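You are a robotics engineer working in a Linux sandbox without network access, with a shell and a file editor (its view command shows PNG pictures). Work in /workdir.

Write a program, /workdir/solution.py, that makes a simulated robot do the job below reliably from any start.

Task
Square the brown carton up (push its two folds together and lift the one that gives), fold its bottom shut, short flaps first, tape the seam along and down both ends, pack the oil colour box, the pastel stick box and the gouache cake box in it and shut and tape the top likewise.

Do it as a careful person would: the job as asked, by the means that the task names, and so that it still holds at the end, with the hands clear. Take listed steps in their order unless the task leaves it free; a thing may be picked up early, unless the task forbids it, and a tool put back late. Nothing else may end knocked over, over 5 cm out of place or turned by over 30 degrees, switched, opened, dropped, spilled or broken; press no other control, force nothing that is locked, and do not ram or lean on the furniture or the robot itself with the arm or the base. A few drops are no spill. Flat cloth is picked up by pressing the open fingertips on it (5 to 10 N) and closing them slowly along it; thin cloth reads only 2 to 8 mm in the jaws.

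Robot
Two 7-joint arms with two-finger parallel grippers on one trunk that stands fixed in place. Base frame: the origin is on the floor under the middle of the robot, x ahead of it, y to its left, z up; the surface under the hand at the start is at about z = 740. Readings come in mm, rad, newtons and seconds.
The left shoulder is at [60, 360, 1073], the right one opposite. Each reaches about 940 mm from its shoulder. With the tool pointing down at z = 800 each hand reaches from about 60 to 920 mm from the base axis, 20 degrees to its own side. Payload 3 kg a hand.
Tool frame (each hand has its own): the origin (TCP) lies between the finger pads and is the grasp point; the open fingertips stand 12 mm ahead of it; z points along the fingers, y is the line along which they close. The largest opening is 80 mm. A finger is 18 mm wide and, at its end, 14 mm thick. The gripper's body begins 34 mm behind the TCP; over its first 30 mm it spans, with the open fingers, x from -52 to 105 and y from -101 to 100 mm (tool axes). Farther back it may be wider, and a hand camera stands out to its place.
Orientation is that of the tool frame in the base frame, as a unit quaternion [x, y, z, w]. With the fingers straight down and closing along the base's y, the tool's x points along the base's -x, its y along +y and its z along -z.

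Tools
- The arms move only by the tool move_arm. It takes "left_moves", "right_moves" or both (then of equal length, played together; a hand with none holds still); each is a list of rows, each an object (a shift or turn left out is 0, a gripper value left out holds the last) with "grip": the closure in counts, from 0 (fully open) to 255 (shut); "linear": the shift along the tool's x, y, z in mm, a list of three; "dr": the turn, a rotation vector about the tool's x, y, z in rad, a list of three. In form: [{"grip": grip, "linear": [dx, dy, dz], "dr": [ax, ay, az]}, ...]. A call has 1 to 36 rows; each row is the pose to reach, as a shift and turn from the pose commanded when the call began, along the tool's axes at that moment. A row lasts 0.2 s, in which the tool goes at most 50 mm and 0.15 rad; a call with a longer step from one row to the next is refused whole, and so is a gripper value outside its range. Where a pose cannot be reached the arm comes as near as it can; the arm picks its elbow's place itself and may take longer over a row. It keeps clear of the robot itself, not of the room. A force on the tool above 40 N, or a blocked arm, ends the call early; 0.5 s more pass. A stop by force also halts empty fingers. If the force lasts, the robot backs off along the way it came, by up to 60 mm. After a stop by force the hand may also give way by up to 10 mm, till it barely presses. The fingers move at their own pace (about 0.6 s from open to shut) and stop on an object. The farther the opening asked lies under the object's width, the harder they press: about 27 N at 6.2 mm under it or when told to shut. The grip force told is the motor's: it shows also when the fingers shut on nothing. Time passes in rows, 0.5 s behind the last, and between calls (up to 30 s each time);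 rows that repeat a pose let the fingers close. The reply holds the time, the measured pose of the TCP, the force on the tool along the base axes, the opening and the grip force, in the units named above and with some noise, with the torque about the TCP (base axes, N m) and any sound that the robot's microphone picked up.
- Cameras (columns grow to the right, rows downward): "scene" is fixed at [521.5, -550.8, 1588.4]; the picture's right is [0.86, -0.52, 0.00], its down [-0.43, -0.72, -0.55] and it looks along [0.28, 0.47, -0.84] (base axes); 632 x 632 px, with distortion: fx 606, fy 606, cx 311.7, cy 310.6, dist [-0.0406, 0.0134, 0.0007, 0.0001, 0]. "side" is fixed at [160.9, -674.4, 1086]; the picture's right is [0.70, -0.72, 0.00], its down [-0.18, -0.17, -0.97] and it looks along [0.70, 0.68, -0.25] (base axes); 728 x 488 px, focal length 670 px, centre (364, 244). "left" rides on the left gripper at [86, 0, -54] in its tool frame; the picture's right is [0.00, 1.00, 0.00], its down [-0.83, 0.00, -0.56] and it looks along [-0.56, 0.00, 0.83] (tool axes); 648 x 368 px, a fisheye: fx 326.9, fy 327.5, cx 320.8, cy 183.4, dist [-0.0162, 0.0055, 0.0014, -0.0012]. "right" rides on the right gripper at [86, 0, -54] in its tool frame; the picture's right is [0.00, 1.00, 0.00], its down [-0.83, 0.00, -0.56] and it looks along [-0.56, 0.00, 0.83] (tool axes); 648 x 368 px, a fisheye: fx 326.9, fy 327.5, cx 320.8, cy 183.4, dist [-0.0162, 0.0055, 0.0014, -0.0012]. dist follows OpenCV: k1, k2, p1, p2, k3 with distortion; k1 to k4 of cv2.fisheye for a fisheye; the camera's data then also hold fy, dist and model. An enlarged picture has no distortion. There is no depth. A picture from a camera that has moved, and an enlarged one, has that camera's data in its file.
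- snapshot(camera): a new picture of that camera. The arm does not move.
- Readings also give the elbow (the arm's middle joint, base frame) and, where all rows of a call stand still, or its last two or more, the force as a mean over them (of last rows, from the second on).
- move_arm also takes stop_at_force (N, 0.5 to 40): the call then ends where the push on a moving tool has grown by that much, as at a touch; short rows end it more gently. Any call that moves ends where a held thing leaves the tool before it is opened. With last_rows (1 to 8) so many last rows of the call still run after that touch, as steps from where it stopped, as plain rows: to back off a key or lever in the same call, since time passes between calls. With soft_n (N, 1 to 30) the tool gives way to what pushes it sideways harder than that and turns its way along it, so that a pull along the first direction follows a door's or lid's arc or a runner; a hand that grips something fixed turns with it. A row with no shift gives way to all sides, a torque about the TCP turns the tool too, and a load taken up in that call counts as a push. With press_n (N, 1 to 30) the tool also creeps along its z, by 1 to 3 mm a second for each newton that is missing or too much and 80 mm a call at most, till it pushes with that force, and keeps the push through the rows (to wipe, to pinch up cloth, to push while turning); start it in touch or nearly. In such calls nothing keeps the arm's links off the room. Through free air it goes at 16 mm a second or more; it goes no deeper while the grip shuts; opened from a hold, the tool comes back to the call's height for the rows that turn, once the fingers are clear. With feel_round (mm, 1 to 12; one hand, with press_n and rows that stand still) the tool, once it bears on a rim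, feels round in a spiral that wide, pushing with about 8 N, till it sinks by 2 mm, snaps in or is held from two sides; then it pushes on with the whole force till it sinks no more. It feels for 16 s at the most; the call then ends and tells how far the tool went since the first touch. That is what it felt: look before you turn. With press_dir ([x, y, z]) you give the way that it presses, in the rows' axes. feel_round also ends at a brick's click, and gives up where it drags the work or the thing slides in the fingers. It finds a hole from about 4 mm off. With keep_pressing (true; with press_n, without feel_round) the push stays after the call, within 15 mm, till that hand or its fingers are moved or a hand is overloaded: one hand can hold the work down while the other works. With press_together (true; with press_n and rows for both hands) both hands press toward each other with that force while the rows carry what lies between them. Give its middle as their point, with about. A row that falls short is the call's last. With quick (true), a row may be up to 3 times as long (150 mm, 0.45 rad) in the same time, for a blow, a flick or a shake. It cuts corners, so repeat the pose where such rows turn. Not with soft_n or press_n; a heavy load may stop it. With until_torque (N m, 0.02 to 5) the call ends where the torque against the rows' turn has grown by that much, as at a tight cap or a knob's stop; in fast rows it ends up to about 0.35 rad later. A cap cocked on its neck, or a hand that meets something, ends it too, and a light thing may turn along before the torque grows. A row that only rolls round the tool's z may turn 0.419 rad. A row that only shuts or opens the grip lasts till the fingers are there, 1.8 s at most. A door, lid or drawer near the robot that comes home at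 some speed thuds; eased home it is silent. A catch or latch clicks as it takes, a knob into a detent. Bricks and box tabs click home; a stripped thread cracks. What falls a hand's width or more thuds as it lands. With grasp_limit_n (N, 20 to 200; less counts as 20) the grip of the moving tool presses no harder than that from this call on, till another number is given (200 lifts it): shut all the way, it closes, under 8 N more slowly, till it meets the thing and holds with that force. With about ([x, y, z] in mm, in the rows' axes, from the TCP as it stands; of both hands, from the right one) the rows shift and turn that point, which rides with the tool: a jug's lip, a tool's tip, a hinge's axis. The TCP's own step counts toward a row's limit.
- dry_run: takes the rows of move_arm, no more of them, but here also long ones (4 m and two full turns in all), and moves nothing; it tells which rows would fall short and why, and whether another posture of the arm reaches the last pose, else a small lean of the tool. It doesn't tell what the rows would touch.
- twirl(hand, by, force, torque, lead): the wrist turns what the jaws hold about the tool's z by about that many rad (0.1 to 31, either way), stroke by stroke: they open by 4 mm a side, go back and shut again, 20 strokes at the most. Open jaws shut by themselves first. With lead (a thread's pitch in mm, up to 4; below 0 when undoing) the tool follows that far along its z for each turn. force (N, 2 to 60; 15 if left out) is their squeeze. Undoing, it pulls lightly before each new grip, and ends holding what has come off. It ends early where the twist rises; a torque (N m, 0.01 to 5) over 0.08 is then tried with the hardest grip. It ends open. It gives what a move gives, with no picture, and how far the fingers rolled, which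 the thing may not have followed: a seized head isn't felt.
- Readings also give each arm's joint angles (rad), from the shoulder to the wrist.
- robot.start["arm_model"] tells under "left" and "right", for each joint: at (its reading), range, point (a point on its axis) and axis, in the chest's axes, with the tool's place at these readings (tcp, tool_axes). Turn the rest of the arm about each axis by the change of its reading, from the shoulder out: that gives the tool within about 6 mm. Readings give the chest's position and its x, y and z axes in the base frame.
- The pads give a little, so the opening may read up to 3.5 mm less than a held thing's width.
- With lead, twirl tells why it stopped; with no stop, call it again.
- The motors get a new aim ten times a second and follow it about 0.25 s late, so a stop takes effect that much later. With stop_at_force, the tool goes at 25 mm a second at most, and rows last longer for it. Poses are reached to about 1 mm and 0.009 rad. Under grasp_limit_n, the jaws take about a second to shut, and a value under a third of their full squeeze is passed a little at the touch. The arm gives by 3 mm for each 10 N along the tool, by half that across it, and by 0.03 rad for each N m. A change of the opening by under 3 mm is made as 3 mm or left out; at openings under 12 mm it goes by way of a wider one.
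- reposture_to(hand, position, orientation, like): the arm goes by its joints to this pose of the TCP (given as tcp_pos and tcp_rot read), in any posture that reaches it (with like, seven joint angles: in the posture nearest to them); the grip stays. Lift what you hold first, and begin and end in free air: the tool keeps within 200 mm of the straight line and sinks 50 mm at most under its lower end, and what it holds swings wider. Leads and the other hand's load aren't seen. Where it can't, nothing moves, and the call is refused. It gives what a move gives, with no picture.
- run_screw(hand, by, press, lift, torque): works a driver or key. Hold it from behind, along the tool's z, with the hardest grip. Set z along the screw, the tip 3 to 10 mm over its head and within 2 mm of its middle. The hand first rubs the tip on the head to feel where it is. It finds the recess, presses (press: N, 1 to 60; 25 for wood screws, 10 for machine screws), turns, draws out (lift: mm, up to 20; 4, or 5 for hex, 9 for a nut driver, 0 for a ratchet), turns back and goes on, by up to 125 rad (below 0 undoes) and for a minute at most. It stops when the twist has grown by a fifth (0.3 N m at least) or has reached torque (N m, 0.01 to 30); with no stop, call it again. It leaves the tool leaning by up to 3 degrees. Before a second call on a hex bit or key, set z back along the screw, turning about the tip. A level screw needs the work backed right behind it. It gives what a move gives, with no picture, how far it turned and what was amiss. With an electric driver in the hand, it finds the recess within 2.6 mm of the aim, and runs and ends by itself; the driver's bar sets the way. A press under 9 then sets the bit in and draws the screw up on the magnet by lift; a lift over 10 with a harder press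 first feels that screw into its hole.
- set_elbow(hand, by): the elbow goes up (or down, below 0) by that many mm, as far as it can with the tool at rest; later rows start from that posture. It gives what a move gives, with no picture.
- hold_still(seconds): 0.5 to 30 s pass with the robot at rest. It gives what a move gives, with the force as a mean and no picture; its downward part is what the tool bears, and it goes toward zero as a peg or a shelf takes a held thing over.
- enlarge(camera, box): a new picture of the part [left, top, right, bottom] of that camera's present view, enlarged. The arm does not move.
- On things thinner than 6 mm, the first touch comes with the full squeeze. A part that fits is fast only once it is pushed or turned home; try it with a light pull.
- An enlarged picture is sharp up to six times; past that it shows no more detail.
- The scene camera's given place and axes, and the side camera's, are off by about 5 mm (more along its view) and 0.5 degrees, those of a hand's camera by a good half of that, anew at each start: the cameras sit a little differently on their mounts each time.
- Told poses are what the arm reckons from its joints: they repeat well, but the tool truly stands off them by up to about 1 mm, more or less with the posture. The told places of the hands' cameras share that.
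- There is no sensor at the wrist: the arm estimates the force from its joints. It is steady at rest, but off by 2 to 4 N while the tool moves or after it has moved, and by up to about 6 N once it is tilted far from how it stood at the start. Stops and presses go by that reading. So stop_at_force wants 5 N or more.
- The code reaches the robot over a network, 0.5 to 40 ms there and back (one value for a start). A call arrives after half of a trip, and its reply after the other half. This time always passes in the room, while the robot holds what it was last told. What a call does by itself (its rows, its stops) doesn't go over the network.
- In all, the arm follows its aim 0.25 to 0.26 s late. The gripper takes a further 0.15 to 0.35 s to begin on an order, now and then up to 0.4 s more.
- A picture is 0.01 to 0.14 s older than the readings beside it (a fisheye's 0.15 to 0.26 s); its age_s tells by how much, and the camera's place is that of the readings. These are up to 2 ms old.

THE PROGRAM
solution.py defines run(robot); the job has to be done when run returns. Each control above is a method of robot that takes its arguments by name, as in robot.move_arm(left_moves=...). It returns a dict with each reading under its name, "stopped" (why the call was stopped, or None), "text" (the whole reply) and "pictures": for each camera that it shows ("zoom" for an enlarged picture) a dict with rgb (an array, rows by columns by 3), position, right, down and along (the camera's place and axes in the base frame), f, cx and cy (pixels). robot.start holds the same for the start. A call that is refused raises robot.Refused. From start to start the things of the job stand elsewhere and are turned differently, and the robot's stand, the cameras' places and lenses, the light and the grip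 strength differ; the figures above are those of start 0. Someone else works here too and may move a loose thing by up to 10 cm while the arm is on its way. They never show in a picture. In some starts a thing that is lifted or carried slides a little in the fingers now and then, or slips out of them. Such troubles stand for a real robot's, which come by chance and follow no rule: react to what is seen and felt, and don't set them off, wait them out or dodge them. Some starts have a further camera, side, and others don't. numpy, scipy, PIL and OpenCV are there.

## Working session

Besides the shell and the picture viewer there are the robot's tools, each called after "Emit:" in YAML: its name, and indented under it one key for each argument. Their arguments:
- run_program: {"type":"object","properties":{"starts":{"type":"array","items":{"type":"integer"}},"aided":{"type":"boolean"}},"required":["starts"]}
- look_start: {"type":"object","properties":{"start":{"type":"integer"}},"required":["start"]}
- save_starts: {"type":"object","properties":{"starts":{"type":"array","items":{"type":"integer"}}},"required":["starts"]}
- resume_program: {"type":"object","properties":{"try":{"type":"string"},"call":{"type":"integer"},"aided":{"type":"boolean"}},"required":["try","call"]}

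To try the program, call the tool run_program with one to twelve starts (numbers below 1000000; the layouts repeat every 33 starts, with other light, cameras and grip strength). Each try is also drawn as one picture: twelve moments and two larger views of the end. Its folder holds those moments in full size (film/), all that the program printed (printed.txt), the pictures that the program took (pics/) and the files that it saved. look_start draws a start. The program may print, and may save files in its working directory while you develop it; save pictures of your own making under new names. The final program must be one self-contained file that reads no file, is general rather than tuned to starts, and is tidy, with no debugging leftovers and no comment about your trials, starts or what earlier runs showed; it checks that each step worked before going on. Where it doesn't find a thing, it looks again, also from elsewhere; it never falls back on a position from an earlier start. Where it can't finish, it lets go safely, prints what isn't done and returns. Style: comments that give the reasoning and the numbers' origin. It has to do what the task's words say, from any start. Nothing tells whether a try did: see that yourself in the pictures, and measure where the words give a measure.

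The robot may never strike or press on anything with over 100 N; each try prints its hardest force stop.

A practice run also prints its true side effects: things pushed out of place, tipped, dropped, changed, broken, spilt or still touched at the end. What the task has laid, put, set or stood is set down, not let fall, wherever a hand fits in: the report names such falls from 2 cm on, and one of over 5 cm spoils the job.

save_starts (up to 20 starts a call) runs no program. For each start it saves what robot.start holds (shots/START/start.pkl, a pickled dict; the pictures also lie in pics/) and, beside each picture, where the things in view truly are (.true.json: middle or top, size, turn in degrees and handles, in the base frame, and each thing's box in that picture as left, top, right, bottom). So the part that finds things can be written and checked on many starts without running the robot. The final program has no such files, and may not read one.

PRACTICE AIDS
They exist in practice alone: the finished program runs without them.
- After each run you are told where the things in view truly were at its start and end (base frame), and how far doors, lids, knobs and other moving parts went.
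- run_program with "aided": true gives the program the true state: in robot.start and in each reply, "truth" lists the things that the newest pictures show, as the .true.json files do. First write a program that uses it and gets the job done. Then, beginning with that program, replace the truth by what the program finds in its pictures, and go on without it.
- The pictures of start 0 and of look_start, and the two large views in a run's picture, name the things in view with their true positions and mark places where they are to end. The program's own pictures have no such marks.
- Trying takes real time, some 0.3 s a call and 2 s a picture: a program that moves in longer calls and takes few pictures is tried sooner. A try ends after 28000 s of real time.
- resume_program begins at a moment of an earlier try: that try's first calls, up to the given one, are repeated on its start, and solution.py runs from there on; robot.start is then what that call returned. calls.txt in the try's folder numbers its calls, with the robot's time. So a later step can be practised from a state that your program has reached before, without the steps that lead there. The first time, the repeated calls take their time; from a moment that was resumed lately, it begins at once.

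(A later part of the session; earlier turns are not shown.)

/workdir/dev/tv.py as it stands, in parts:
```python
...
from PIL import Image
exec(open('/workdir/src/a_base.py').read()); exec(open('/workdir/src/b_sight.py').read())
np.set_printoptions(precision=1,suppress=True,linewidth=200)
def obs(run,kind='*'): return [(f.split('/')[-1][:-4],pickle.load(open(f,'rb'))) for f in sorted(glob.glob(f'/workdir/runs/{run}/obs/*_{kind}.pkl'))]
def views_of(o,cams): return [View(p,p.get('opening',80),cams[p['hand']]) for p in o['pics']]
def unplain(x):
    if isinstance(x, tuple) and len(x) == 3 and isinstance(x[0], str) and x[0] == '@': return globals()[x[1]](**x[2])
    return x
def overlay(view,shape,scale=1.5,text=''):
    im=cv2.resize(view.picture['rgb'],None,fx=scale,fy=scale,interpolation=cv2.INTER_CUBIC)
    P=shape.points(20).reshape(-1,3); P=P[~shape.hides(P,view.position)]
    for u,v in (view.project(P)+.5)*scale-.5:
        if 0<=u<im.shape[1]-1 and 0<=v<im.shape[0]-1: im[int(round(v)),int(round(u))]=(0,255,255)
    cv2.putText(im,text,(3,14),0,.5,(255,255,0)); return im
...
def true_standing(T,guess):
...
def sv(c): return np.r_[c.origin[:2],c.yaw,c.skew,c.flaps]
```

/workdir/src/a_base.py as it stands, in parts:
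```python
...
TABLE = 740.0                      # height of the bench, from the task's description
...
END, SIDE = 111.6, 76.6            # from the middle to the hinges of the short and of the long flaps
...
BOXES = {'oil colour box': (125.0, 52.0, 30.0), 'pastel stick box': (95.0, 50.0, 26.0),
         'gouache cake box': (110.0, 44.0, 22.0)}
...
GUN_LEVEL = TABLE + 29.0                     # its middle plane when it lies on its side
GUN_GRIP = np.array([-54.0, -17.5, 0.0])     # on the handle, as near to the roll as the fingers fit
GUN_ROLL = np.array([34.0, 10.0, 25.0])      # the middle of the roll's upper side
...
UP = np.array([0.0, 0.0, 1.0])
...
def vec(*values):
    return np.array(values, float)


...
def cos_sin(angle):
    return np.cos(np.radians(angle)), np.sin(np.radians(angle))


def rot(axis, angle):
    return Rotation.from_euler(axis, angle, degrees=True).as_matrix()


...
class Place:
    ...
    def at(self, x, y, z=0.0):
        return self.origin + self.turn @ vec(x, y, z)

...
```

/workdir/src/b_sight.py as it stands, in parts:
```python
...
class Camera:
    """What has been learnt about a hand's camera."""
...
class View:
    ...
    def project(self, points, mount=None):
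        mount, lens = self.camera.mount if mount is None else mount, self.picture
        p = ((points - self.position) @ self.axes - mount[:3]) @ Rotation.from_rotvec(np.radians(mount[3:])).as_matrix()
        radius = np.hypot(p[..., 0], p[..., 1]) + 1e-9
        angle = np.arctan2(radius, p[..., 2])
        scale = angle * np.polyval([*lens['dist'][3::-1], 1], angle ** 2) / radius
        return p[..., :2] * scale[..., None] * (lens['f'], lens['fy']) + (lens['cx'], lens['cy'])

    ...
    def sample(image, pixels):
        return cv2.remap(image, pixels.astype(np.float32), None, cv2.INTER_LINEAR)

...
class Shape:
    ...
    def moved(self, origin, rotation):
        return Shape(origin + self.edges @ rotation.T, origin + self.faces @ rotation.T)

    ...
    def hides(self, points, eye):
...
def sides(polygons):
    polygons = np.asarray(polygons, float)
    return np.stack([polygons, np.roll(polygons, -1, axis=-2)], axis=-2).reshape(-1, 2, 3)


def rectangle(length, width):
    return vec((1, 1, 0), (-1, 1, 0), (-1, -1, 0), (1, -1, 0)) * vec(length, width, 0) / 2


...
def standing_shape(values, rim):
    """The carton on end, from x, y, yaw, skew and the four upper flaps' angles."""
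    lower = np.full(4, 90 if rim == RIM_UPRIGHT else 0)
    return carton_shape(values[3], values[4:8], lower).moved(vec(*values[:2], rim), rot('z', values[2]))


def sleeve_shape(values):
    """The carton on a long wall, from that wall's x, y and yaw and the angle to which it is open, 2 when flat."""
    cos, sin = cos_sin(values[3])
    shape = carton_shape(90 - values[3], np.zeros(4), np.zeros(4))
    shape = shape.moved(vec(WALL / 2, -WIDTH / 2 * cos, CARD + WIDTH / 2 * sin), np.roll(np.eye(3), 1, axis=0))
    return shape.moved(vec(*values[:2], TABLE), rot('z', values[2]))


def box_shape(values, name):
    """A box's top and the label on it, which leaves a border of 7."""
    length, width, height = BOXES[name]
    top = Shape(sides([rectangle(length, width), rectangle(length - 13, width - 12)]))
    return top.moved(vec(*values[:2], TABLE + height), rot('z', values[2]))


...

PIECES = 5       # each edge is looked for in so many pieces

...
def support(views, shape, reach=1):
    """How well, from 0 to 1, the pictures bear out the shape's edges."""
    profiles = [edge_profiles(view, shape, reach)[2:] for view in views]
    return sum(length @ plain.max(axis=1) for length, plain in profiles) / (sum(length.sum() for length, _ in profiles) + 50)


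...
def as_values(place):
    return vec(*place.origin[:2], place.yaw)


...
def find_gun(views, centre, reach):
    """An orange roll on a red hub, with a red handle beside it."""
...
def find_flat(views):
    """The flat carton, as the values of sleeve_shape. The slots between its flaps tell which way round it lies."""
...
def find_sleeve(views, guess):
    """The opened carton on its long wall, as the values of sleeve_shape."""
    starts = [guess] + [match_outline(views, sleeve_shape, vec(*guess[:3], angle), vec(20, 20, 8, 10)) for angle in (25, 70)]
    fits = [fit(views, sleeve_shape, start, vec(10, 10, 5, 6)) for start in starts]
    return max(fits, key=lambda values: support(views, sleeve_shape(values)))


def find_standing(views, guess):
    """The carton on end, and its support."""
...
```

View /workdir/tmp/a.png

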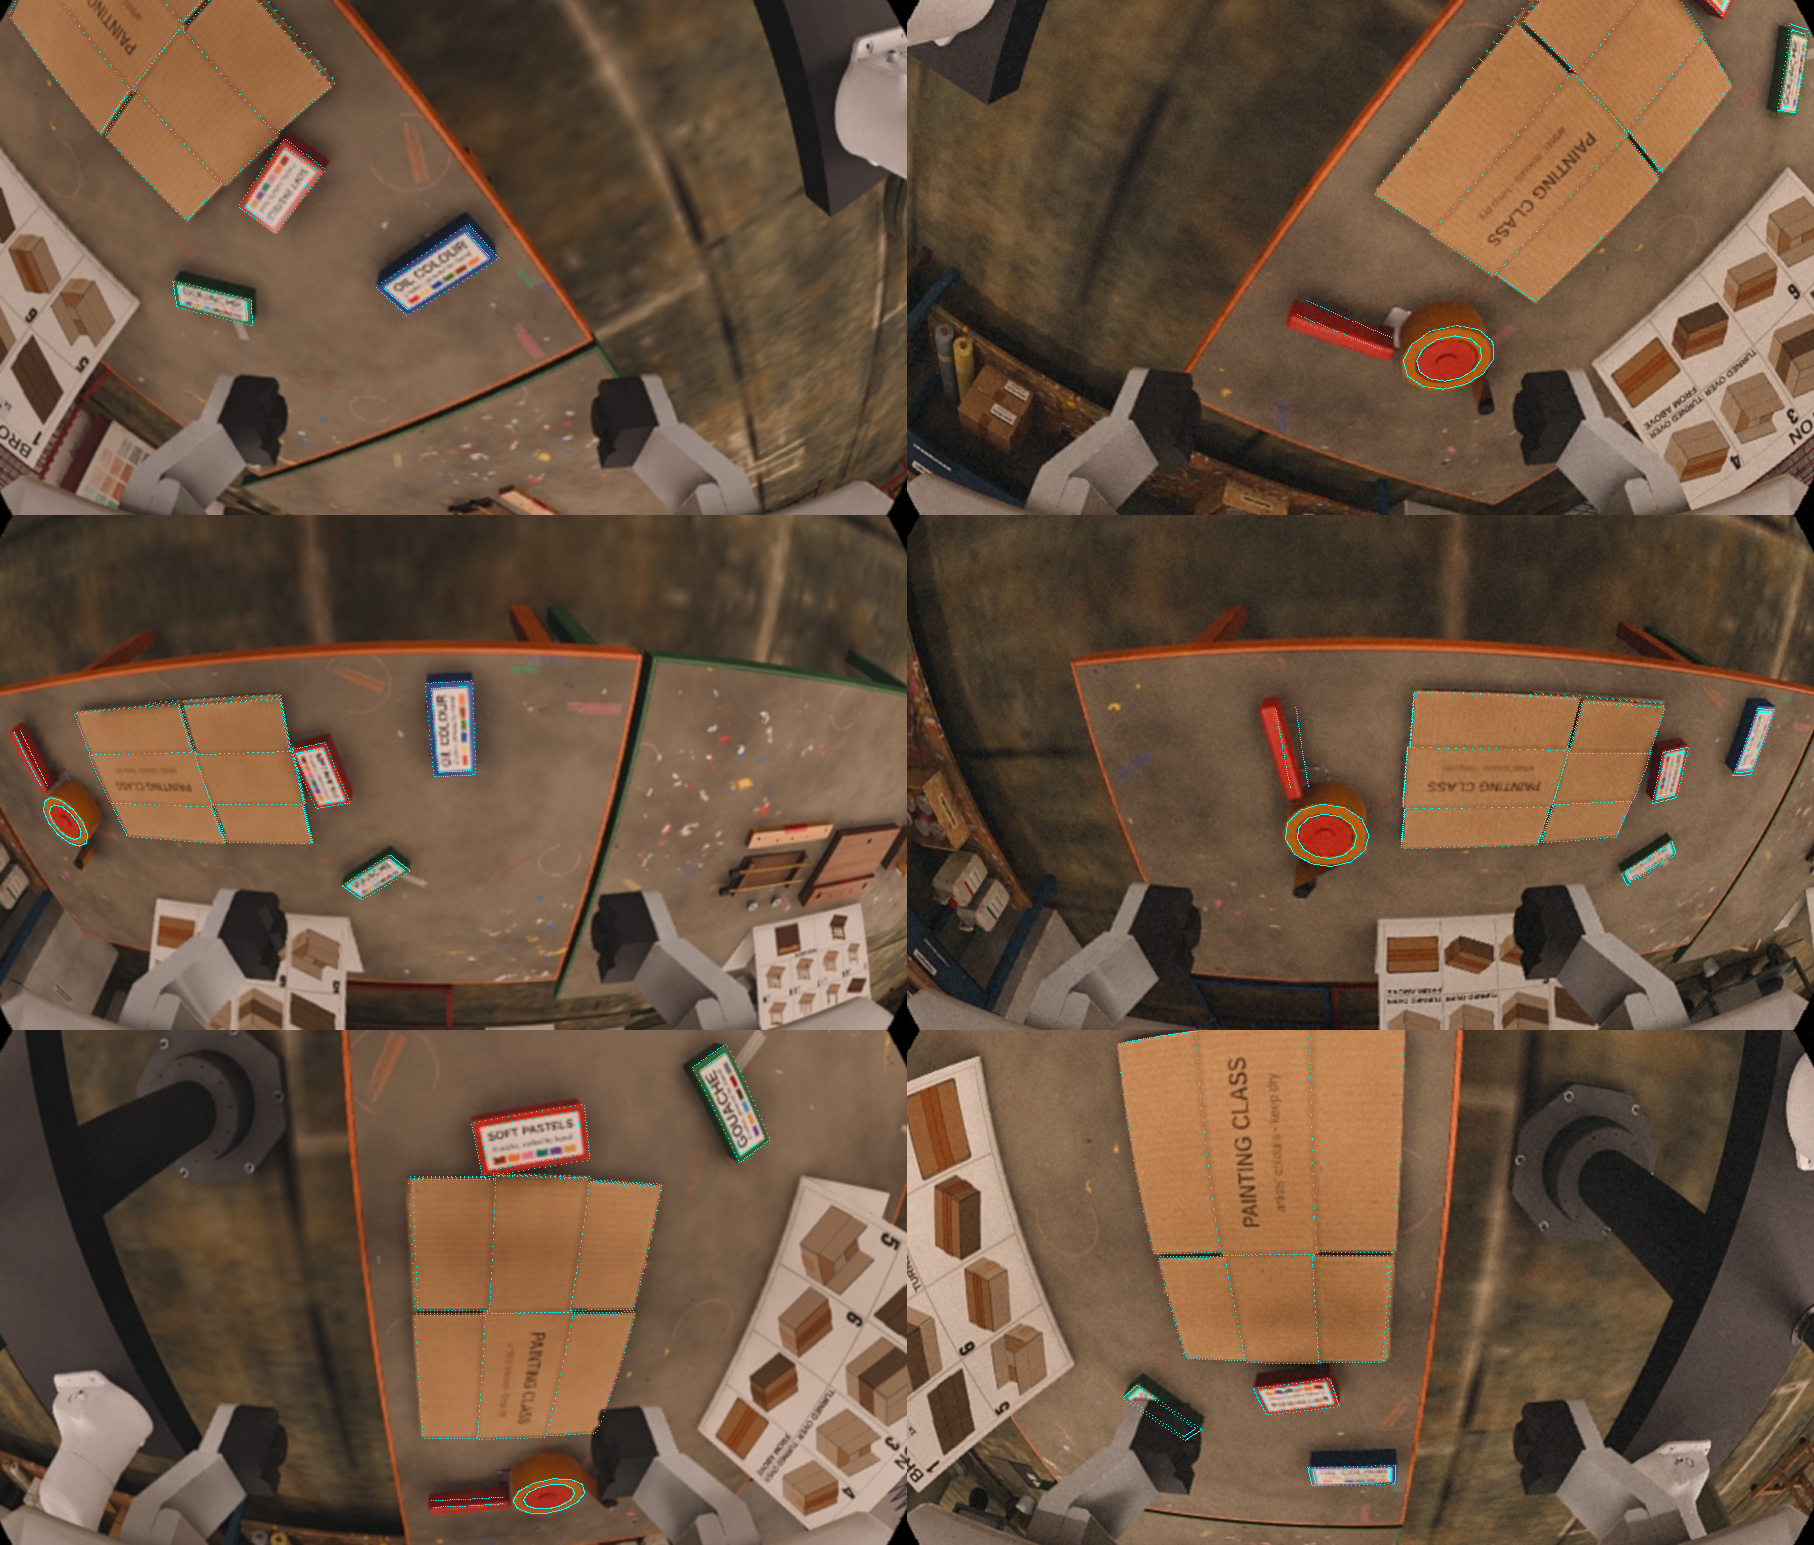

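```bash
cd /workdir; python3 - <<'E'
p='/workdir/src/b_sight.py'; s=open(p).read()
a=s.index("def box_shape"); b=s.index("PIECES = 5")
s=s[:a]+'''def block(length, width, height):
    """A cuboid whose top lies about the origin."""
    top = rectangle(length, width)
    walls = np.concatenate([sides(top), sides(top)[:, ::-1] - height * UP], axis=1)
    return Shape(np.concatenate([walls[:, :2], walls[:, 1:3], walls[:, 2:]]), np.concatenate([[top], walls]))


def box_shape(values, name):
    """A box and the label on it, which leaves a border of about 7."""
    length, width, height = BOXES[name]
    shape = block(length, width, height) + Shape(sides(rectangle(0.89 * length, 0.78 * width)))
    return shape.moved(vec(*values[:2], TABLE + height), rot('z', values[2]))


def gun_shape(values):
    """The outer and inner rim of the roll, and the handle."""
    circle = np.column_stack([*cos_sin(np.arange(0, 360, 30)), np.zeros(12)]) * 1.023      # its chords' mean radius is 1
    shape = Shape(sides([GUN_ROLL + 54 * circle, GUN_ROLL + 38.5 * circle]))
    shape += block(126, 21, 36).moved(vec(-90, GUN_GRIP[1], 18), np.eye(3))
    return shape.moved(vec(*values[:2], GUN_LEVEL), rot('z', values[2]))


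'''+s[b:]
open(p,'w').write(s)
E
python3 tmp/t1.py
cat > tmp/t2.py <<'E'
exec(open('/workdir/dev/tv.py').read())
def load_cams(run): return {h:Camera(**d) for h,d in pickle.load(open(f'/workdir/tmp/cams_{run.split("_")[1]}.pkl','rb')).items()}
ims=[]
for run in sys.argv[1:]:
    cams=load_cams(run)
    for n,o in obs(run):
        V=views_of(o,cams); T=o['truth']; g=unplain(o['guess']); t0=time.time()
        if o['kind']=='standing':
            tr=true_standing(T,g); c,sc=find_standing(V,g)
            print(run,n,f'{sc:.2f}','err',sv(c)-sv(tr) if tr else None,'guess err',sv(g)-sv(tr) if tr else None,f'{time.time()-t0:.1f}s')
            ims+=[overlay(v,standing_shape(sv(c),c.origin[2]),1,n) for v in V]
        elif o['kind'] in ('lying','flat'):
            r=find_sleeve(V,np.r_[as_values(g),70]) if o['kind']=='lying' else find_flat(V); c=T.get('brown carton')
            print(run,n,f'{support(V,sleeve_shape(r)):.2f}',r-vec(*c['centre'][:2],c['yaw']+90,T.get('brown carton right wall',{}).get('now',np.nan)) if c else r,f'{time.time()-t0:.1f}s')
        elif o['kind']=='gun':
            r=find_gun(V,g.origin,(250,250)); t=T['red tape gun']; print(run,n,as_values(r)-vec(*t['centre'][:2],t['yaw']))
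pickle.dump(ims,open('tmp/ims.pkl','wb'))
E
python3 tmp/t2.py 063_start18 051_start23 055_start23 063_start0 063_start27
```

```text
063_start0 [array([10.2,  2.9]), array([10.1,  4.8])] (np.float64(551.0), np.float64(460.0))
  flat [-2.  -2.7 -0. ] boxes [ 1.8 -3.4  0.5] [-3.3 -2.9 -0.2] [-3.9 -2.3  0.6] gun [-1.6  1.6 -1.1] 3.3s
  flat [-0.2 -1.9 -0.4] boxes [ 0.8 -2.4 -0.1] [-1.1 -2.3  0. ] [-1.1 -2.1  0.5] gun [-1.2 -0.5 -0.5] 3.9s
   [array([ 1.4, -0.7, -0.9, -0.6, -0.1,  4.4]), array([ 1.1,  1.4, -3. , -0.3, -0.2,  2.1])] 0.7893889659306464
063_start18 [array([5.4, 4.5]), array([5.8, 3.1])] (np.float64(449.0), np.float64(415.0))
  flat [-2.5 -0.6 -0.3] boxes [ 0.4 -3.1  1.3] [ 2.7 -0.8 -2.1] [ 1.1 -2.3  1.2] gun [-1.   3.3 -1.9] 3.3s
  flat [-1.4 -1.4 -0.3] boxes [-0.4  0.5  0.2] [ 2.8  0.5 -0.4] [ 1.2 -1.4 -0. ] gun [-0.2  4.4 -1. ] 3.8s
   [array([-0.4, -2.3,  1.1,  1.1,  2.3, -5.9]), array([-0.4, -0.3,  0.5, -1.8, -0.1,  1.8])] 0.7527582494653762
063_start26 [array([4.3, 6.9]), array([2.9, 3.9])] (np.float64(554.0), np.float64(367.0))
  flat [-1.4 -0.5 -0.6] boxes [ 2.1 -2.8  0.3] [-1.  -2.5  0.2] [-1.2  1.3 -0.4] gun [nan nan nan] 3.4s
  flat [ 0.1 -0.2 -0.4] boxes [ 0.3 -0.6 -0.3] [-0.2  0.  -0.1] [-1.  -1.2 -0. ] gun [nan nan nan] 4.0s
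   [array([-0.4, -1.5,  2.5,  0. , -3.4,  0. ]), array([ 3.2,  0.8, -0.3, -0.6,  2.1, -0.3])] 0.8178734381145902
063_start27 [array([1.6, 1.4]), array([0.8, 0.7])] (np.float64(452.0), np.float64(412.0))
  flat [ 0.7 -0.   0.5] boxes [-2.3 -5.6  0.9] [-1.8 -3.9  4.3] [-0.5 -0.8 -0.8] gun [-0.8  3.9 -3.3] 3.3s
  flat [1.  0.3 0.1] boxes [-1.8 -5.6  1.2] [-1.6 -1.8  0.8] [-0.9 -1.4 -0.5] gun [ 0.5  2.5 -0.3] 3.9s
   [array([-0.7, -1.6,  2. ,  1. ,  0.8, -6.3]), array([ 0.9, -1.2, -3.1, -2.2, -0.7, -0.8])] 0.7683127222715936
044_start23 [array([7.3, 4.2]), array([ 1.9, -2.2])] (np.float64(500.0), np.float64(466.0))
  flat [-1.5 -0.5 -0.4] boxes [ 0.8  0.1 -0.9] [ 2.7 -1.1 -0.3] [ 0.3 -0.3  0.2] gun [-2.5 -3.4 -0.5] 3.2s
  flat [ 0.9 -0.  -0.3] boxes [ 0.8  1.3 -0.9] [ 3.2  0.  -0.4] [ 1.6  0.4 -0.3] gun [-0.5  1.4 -1. ] 3.8s
   [array([ 0.8, -0.6,  2.4, -1.4,  0.2, -0.5]), array([ 5. , -0.3,  1.7,  0.7,  2.4,  4.4])] 0.7569210921916519
063_start18 010_flat 0.64 [-1.  -3.1 -0.6  nan] 0.4s
063_start18 011_flat 0.56 [-3.  -3.2  0.6  nan] 0.4s
063_start18 012_flat 0.62 [-2.9 -1.2 -0.3  nan] 0.4s
063_start18 013_flat 0.65 [-1.  -1.5 -0.3  nan] 0.4s
063_start18 014_flat 0.65 [-1.3 -2.  -0.2  nan] 0.4s
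063_start18 015_lying 0.63 [ 2.6 -4.2 -0.4  1. ] 0.4s
063_start18 016_standing 0.62 err [ 2.2 -0.9 -0.1  0.2 -0.2 -1.8 -0.6  2.5] guess err [-0.1 -0.3  0.   0.2  0.   0.   0.  -0.1] 1.8s
063_start18 017_standing 0.66 err [ 2.4 -0.5  0.8 -1.  -0.8  0.7 -2.2  1.9] guess err [-2.7 -3.2 -2.2 -1.1  0.   1.   0.   6.3] 1.8s
063_start18 018_standing 0.66 err [ 1.4 -4.7  0.4 -0.2 -1.2  0.1 -0.3  1.7] guess err [0.5 0.  0.3 0.  0.  1.6 0.  0. ] 1.8s
063_start18 019_standing 0.67 err [ 2.3 -0.1 -0.  -0.6 -0.5  2.4 -1.3  1.6] guess err [ 0.9  3.6 -2.6  2.5  1.4  0.   0.2  0. ] 1.8s
063_start18 020_standing 0.66 err [ 3.5  1.5 -0.2 -0.1  0.9  2.1 -2.8  1.9] guess err [ 1.  -1.5  0.1 -0.1  1.6  0.1  1.1  0. ] 1.8s
063_start18 021_standing 0.61 err [ 1.1  5.   0.1  0.5  3.9  0.8 -7.1  3.3] guess err [ 2.  -5.   0.   0.   0.1  0.1 -0.7  0.1] 1.9s
063_start18 022_standing 0.64 err [ 12.8  -7.7   0.2 -10.1 -68.4   1.3   2.9  -2.5] guess err [ 3.5  4.   0.  -1.1  0.   0.  -0.2 -0.3] 1.1s
063_start18 023_gun [ 2.1  0.1 -0.2]
063_start18 024_standing 0.68 err [  1.4  -0.6  -0.    0.6   9.    4.9 -18.5  -6.1] guess err [-13.5   0.   -2.    0.9   0.    0.   -0.1   0. ] 1.9s
063_start18 027_standing 0.68 err [ 3.   0.2  0.   0.2 -1.7 -1.6 -2.2  1.7] guess err [-1.  -0.5  0.  -2.3 -0.3  0.  -1.4  0. ] 1.9s
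063_start18 028_standing 0.72 err [ 3.2 -3.   0.3 -0.2 -2.1 -1.5 -2.4 -1.6] guess err [ 0.   0.   0.1 -0.1 -0.3  0.   0.4  0.7] 1.9s
063_start18 030_standing 0.78 err [ 3.4 -1.   0.1 -0.2 -1.9 -0.4 -1.5 -1.6] guess err [ 0.   0.   0.1 -0.1  0.   0.   0.  -0.1] 2.0s
063_start18 032_standing 0.76 err [ 2.4 -3.   0.1 -0.7 -2.  -2.   0.1 -2.1] guess err [ 0.   0.   0.1 -0.1  0.   0.   0.   0. ] 1.9s
051_start23 001_lying 0.59 [ 0.   0.4 -0.2 -0.6] 0.6s
051_start23 002_standing 0.56 err [-4.2 -1.7  1.1 -1.1 -0.8 -1.9 -1.7  2.2] guess err [-1.6  0.7  0.  -0.1  0.   0.   0.   0. ] 2.5s
051_start23 003_standing 0.60 err [-0.  -0.6  0.9 -1.3 -0.5  0.8  0.  -0.8] guess err [-3.8 -5.4  1.1  0.1  0.   1.5  0.9  4.6] 2.4s
051_start23 004_standing 0.53 err [ 1.2  0.8 -0.2 -0.3  0.1  7.1 -3.   0.2] guess err [ 0.  -1.   0.3 -0.3  0.   2.2  0.   0. ] 2.4s
051_start23 005_standing 0.62 err [ 1.5  1.6 -0.1 -0.3 -0.6  2.  -1.4  1.3] guess err [ 0.7  1.8 -5.4  2.6  1.6  0.3  0.6 -0.1] 2.4s
051_start23 006_standing 0.60 err [ 1.1  0.5 -0.6  0.6 -0.6  1.7 -0.9 -0.5] guess err [ 3.  -2.5 -0.9  0.1  2.2  0.1  0.   0. ] 2.3s
051_start23 007_standing 0.56 err [-2.8 -4.9 -0.2  0.2  3.2  0.   1.3 -6.5] guess err [ 1.5 -4.   0.  -0.6  0.1  0.  -0.7 -0.2] 2.3s
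051_start23 008_gun [ 3.3  1.4 -0.8]
051_start23 009_standing 0.63 err [ -0.5   1.1   0.2  -2.4   9.    4.7   9.  -19.6] guess err [-0.5  6.   3.6 -0.9  0.   0.  -0.3 -0.3] 2.3s
055_start23 001_standing 0.65 err [ -0.8   1.2   0.1  -0.6 -80.6   5.3 -47.7 -19.1] guess err [ 0.  -2.   0.1 -0.1  0.   0.  -0.2  0. ] 2.2s
055_start23 002_standing 0.60 err [-1.2 -1.3  0.3 -2.   0.6  0.2  0.8 -1.5] guess err [-0.5  0.5  0.  -2.6 -0.1  0.1 -1.3 -0.7] 2.2s
055_start23 003_standing 0.69 err [-1.7  0.6 -0.5  0.2  0.3  0.3 -2.6 -2.8] guess err [ 0.   0.   0.1 -0.1 -0.1  0.1  0.2  0.1] 2.0s
055_start23 005_standing 0.64 err [-1.9  0.2  0.6 -0.9 -0.2 -1.3  2.8 -2.3] guess err [ 0.   0.   0.1 -0.1  0.   0.   0.   0. ] 1.9s
055_start23 007_standing 0.73 err [-0.2 -0.1 -0.2  0.6 -0.  -1.1 -0.5 -2.4] guess err [ 0.   0.   0.1 -0.1  0.   0.   0.   0. ] 1.9s
055_start23 009_standing 0.73 err [-0.1 -0.7 -0.2  0.3 -0.1 -1.5 -0.4 -2.8] guess err [ 0.   0.   0.1 -0.1  0.   0.   0.   0. ] 1.9s
055_start23 010_standing 0.63 err [ 1.   0.5 -0.  -0.2 -1.1  0.  -0.5  1.7] guess err [-0.5  0.5  0.  -0.1  0.   0.   3.7  4.6] 2.0s
055_start23 011_standing 0.67 err [ 0.8  0.4 -0.   0.2 -0.5  1.1 -0.1  0.1] guess err [ 0.6 -2.8  2.6 -1.4  0.   1.5  0.   0. ] 2.2s
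055_start23 012_standing 0.67 err [-0.1  1.2 -0.1  0.7 -0.1  0.8 -0.4 -0.4] guess err [ 0.   0.  -0.4  0.4  0.   2.7  0.   0. ] 2.2s
055_start23 013_standing 0.66 err [ 1.8  0.8 -0.5  0.9 -1.5  2.  -1.  -0.8] guess err [-0.4 -3.4  1.9 -1.4  0.8  0.   0.   0. ] 2.1s
055_start23 014_standing 0.68 err [-0.3  0.7 -0.1  0.4  1.8  0.7 -0.5 -1.1] guess err [ 0.5  0.  -0.4  0.   1.9  0.   0.   0. ] 2.3s
055_start23 015_standing 0.70 err [-1.2  0.4 -0.4  1.1  2.   0.2 -0.3 -1.1] guess err [3.  0.  0.  2.4 0.  0.  3.7 4.5] 2.2s
055_start23 016_standing 0.70 err [ 9.  -0.5 -0.3 -5.4  0.8  1.   0.9  1.1] guess err [ 0.5  0.5 -0.1 -0.3  0.   0.  -0.3 -0.1] 1.3s
055_start23 017_gun [ 4.8  3.7 -0.1]
055_start23 018_standing 0.68 err [ -0.9   1.7  -0.7  -0.7   1.1   0.9 -18.6 -19.4] guess err [-5.  -1.  -0.9  0.2  0.   0.   0.  -0.2] 2.1s
063_start0 014_flat 0.68 [-2.2  0.4 -0.1 -0. ] 0.5s
063_start0 015_flat 0.60 [-6.1 -4.7 -2.4 -0. ] 0.5s
063_start0 016_lying 0.66 [665.5  38.4   1.1  69.9] 0.6s
063_start27 012_flat 0.67 [ 0.8  2.7 -0.4  nan] 0.5s
063_start27 013_flat 0.64 [613.8  56.6  27.6   2. ] 0.5s
```

```bash
cd /workdir; cat dev/lg; tail -32 runs/063_start18/log.txt | cut -c1-75,135-260; for r in 063_start0 063_start18 063_start27; do echo $r; grep -o '\[ *-\?[0-9]\+ \+-\?[0-9]\+ \+-\?[0-9]\+ \+[0-9]\+ \+-\?[0-9]\+ \+-\?[0-9]\+ \+-\?[0-9]\+\]' runs/$r/log.txt | wc -l; done
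```

```text
#!/bin/bash
# lg run-number [grep pattern] [tail n]
cd /workdir; d=$(ls -d runs/${1}_* | tail -1); grep -E "${2:-.}" $d/log.txt | tail -${3:-30} | sed 's/  */ /g; s/\[ /[/g; s/ \]/]/g' | cut -c1-${4:-260}
413.2 pick:435 L[542.4 361.2 766. ]F[ 3.2 -0.1  1.3]o51m10 C[631   2 790] y35  142  -50  -24 -127]
415.4 pick:439 L[542.9 360.3 816.3]F[ 1.3  0.1 -1.5]o51m20 C[631   2 790] y
417.8 pack:961 L[544.  360.  974.4]F[ 2.1 -0.4 -2.7]o51m21 C[631   2 790] y
420.7 pack:962 L[630.5 -64.8 971.1]F[ 0.2  0.5 -1.2]o51m48 C[631   2 790] y
423.6 pack:964 L[626.6 -65.3 794.3]F[ 1.   0.5 -0.6]o51m36 C[631   2 790] y
424.7 release:450 L[625.8 -65.4 778.9]F[ 1.1 -0.2  0.8]o51m34 C[631   2 790
425.8 release:452 L[626.7 -65.1 779.8]F[ 0.7 -0.1  1. ]o66m34 C[631   2 790
428.1 pack:966 L[626.5 -65.1 981.2]F[ 1.2  0.8 -0.7]o66m50 C[631   2 790] y
430.1 hover:314 L[ 590.4   69.3 1093.1]F[ 1.2 -0.4  1.5]o80m73 R[ 562.3 -20 phi87 b 90 90 90 90 t 0 0 -23 -24
  # standing [626.  -74.5 837.8] yaw -5.9 skew 2.2 [  0.3   0.  -23.4 -23.6
430.8 pack:949 R[ 562.1 -208.5 1092.5]F[-0.1 -1.1  0.1]o80m55 C[631   2 790
432.8 pack:949 R[ 499.9 -379.8 1100.2]F[-0.2  0.8 -0.3]o80m41 C[631   2 790
434.5 pack:950 L[ 648.5  250.6 1000. ]F[ 0.9 -1.6  0.4]o80m64 C[631   2 790
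436.8 pick:424 L[541.2 252.6 863.3]F[ 2.  -0.7  1.6]o70m34 C[631   2 790] y
437.9 pick:433 L[544.3 254.6 794.9]F[ 1.3 -1.2  2.9]o70m40 C[631   2 790] y
439.7 pick:434 L[544.3 255.  762.8]F[ 0.2 -1.   1.8]o70m43 C[631   2 790] y
441.6 pick:435 L[544.3 254.9 762.9]F[ 0.3 -0.7  1.7]o50m43 C[631   2 790] y
443.1 pick:439 L[544.2 255.  812.9]F[ 1.7  0.1 -1.5]o50m38 C[631   2 790] y
444.7 pack:961 L[544.7 254.6 975.5]F[ 2.2 -0.7 -0.3]o50m30 C[631   2 790] y
447.6 pack:962 L[628.9 -64.9 973.7]F[ 1.5  1.8 -1.6]o50m38 C[631   2 790] y
450.3 pack:964 L[627.  -64.4 811.9]F[0.1 0.2 0.9]o50m32 C[631   2 790] y-6.
451.5 release:450 L[627.4 -64.5 797. ]F[0.8 0.7 1.5]o50m32 C[631   2 790] y
452.4 release:452 L[627.4 -64.5 797.1]F[0.9 0.8 1.7]o64m32 C[631   2 790] y
454.6 pack:966 L[627.6 -65.  980.6]F[ 1.  -0.7  0.1]o64m38 C[631   2 790] y
457.0 hover:314 L[ 590.5   68.2 1093.6]F[ 0.8 -0.7  0.7]o80m51 R[ 562.3 -20i87 b 90 90 90 90 t 0 0 -23 -24
  # standing [626.  -74.5 837.8] yaw -5.9 skew 2.2 [  0.3   0.  -23.4 -23.6
458.5 pack:949 R[ 562.3 -208.7 1092.2]F[0.9 0.1 0.3]o80m55 C[631   2 790] y
460.2 pack:949 R[ 500.5 -380.  1099.8]F[-1.3  1.4  0.5]o80m41 C[631   2 790
462.2 pack:950 L[ 648.4  249.3 1001.4]F[2.4 0.6 0.7]o80m53 C[631   2 790] y
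464.7 pick:424 L[661.6 254.8 860.1]F[ 0.5 -0.5  0.3]o64m6 C[631   2 790] y-127   21    6 -183]
466.6 pick:433 L[662.8 257.3 791.1]F[2.6 0.1 1.5]o64m2 C[631   2 790] y-6.0   50    2 -208]
468.1 pick:434 L[663.5 256.5 776.4]F[2.1 0.7 1. ]o64m1 C[631   2 790] y-6.0ch, approached as far as the arm can: row 3 (row 3: joint 3, 7 at its end (1 is at the shoulder); short by 9.0 mm and 0. [-147
063_start0
1
063_start18
13
063_start27
0
```

```bash
cd /workdir; cat > tmp/t3.py <<'E'
exec(open('/workdir/dev/tv.py').read())
def load_cams(run): return {h:Camera(**d) for h,d in pickle.load(open(f'/workdir/tmp/cams_{run.split("_")[1]}.pkl','rb')).items()}
np.set_printoptions(precision=2)
st=[(-END-2,-z) for z in (70,55,45,30,12)]+[(x,2) for x in range(-100,101,25)]+[(END+2,-z) for z in (12,30,45,55,70)]
for run,ns in (('063_start18',(24,25,26,22)),('051_start23',(9,)),('055_start23',(1,18))):
    cams=load_cams(run); O=dict((int(n[:3]),o) for n,o in obs(run))
    for i in ns:
        o=O[i]; c=true_standing(o['truth'],None) or unplain(o['guess'])
        for v in views_of(o,cams):
            P=np.array([[c.at(x,y,z) for y in (-12,-7,7,12,-52,-42,42,52)] for x,z in st]); px=v.project(P)
            col=v.sample(v.colour,px); d=col[:,:4].mean(1)-col[:,4:].mean(1)
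            hid=standing_shape(np.r_[sv(c)[:4],90,90,90,90],c.origin[2]).hides(P[:,0],v.position)|(v.sample(v.clear,px).min(1)<.99)
            print(run,i,v.picture['hand'][0],' '.join('   .   ' if h else f'{a*100:3.0f}/{b*100:3.0f}' for (a,b),h in zip(d,hid)))
E
python3 tmp/t3.py
```

```text
063_start18 24 l    .       .       .       .       .     14/ 16  17/ 23  17/ 24  17/ 28  14/ 15  14/ 14  16/ 24  21/ 39  22/ 57    .       .       .       .       .   
063_start18 24 r    .       .       .       .       .     26/ 98  26/ 99  25/ 84  21/ 46  17/ 23   9/  3   9/  2   8/  0   7/ -1    .       .       .       .       .   
063_start18 25 r    .       .       .       .       .     28/119  29/143  28/140  28/131  28/111  27/101  26/ 90  25/ 81  26/ 76    .       .       .       .       .   
063_start18 26 r    .       .       .       .       .     16/ 19  12/ 12  13/ 17  15/ 23  17/ 31  20/ 40  21/ 47  23/ 60  23/ 64  22/ 42  22/ 29  23/ 31  22/ 31  12/ 14
063_start18 22 r    .       .       .       .       .     -2/ -2 -15/-26  -0/ -2  -1/ -2  -1/ -2  -0/ -1  -1/ -1  -1/ -2  -0/ -1    .       .       .       .       .   
051_start23 9 l    .       .       .       .     12/  7   9/  1   9/  2   7/ -2   9/  1  10/  5   9/  2  10/  5  12/ 11  14/ 19    .       .       .       .       .   
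051_start23 9 r    .       .       .       .       .     26/100  26/102  26/ 91  23/ 70  21/ 55  15/ 24  15/ 17  14/ 15  12/ 12    .       .       .       .       .   
055_start23 1 l    .       .       .       .       .      8/  0   7/ -2   7/ -2   8/ -1   9/  1   7/ -2   7/ -1  10/  5  12/ 10    .       .       .       .       .   
055_start23 1 r    .       .       .       .       .     26/ 90  26/ 89  25/ 88  23/ 70  23/ 69  19/ 34  15/ 21  15/ 21  15/ 20    .       .       .       .       .   
055_start23 18 l    .       .       .       .       .     11/  6  11/  8  11/  6  11/  6  12/  8   9/  2  10/  3  12/  9  14/ 16    .       .       .       .       .   
055_start23 18 r    .       .       .       .     21/ 79  27/ 99  27/ 96  25/ 76  24/ 69  22/ 61  18/ 26  16/ 24  17/ 24  16/ 24    .       .       .       .       .   
```

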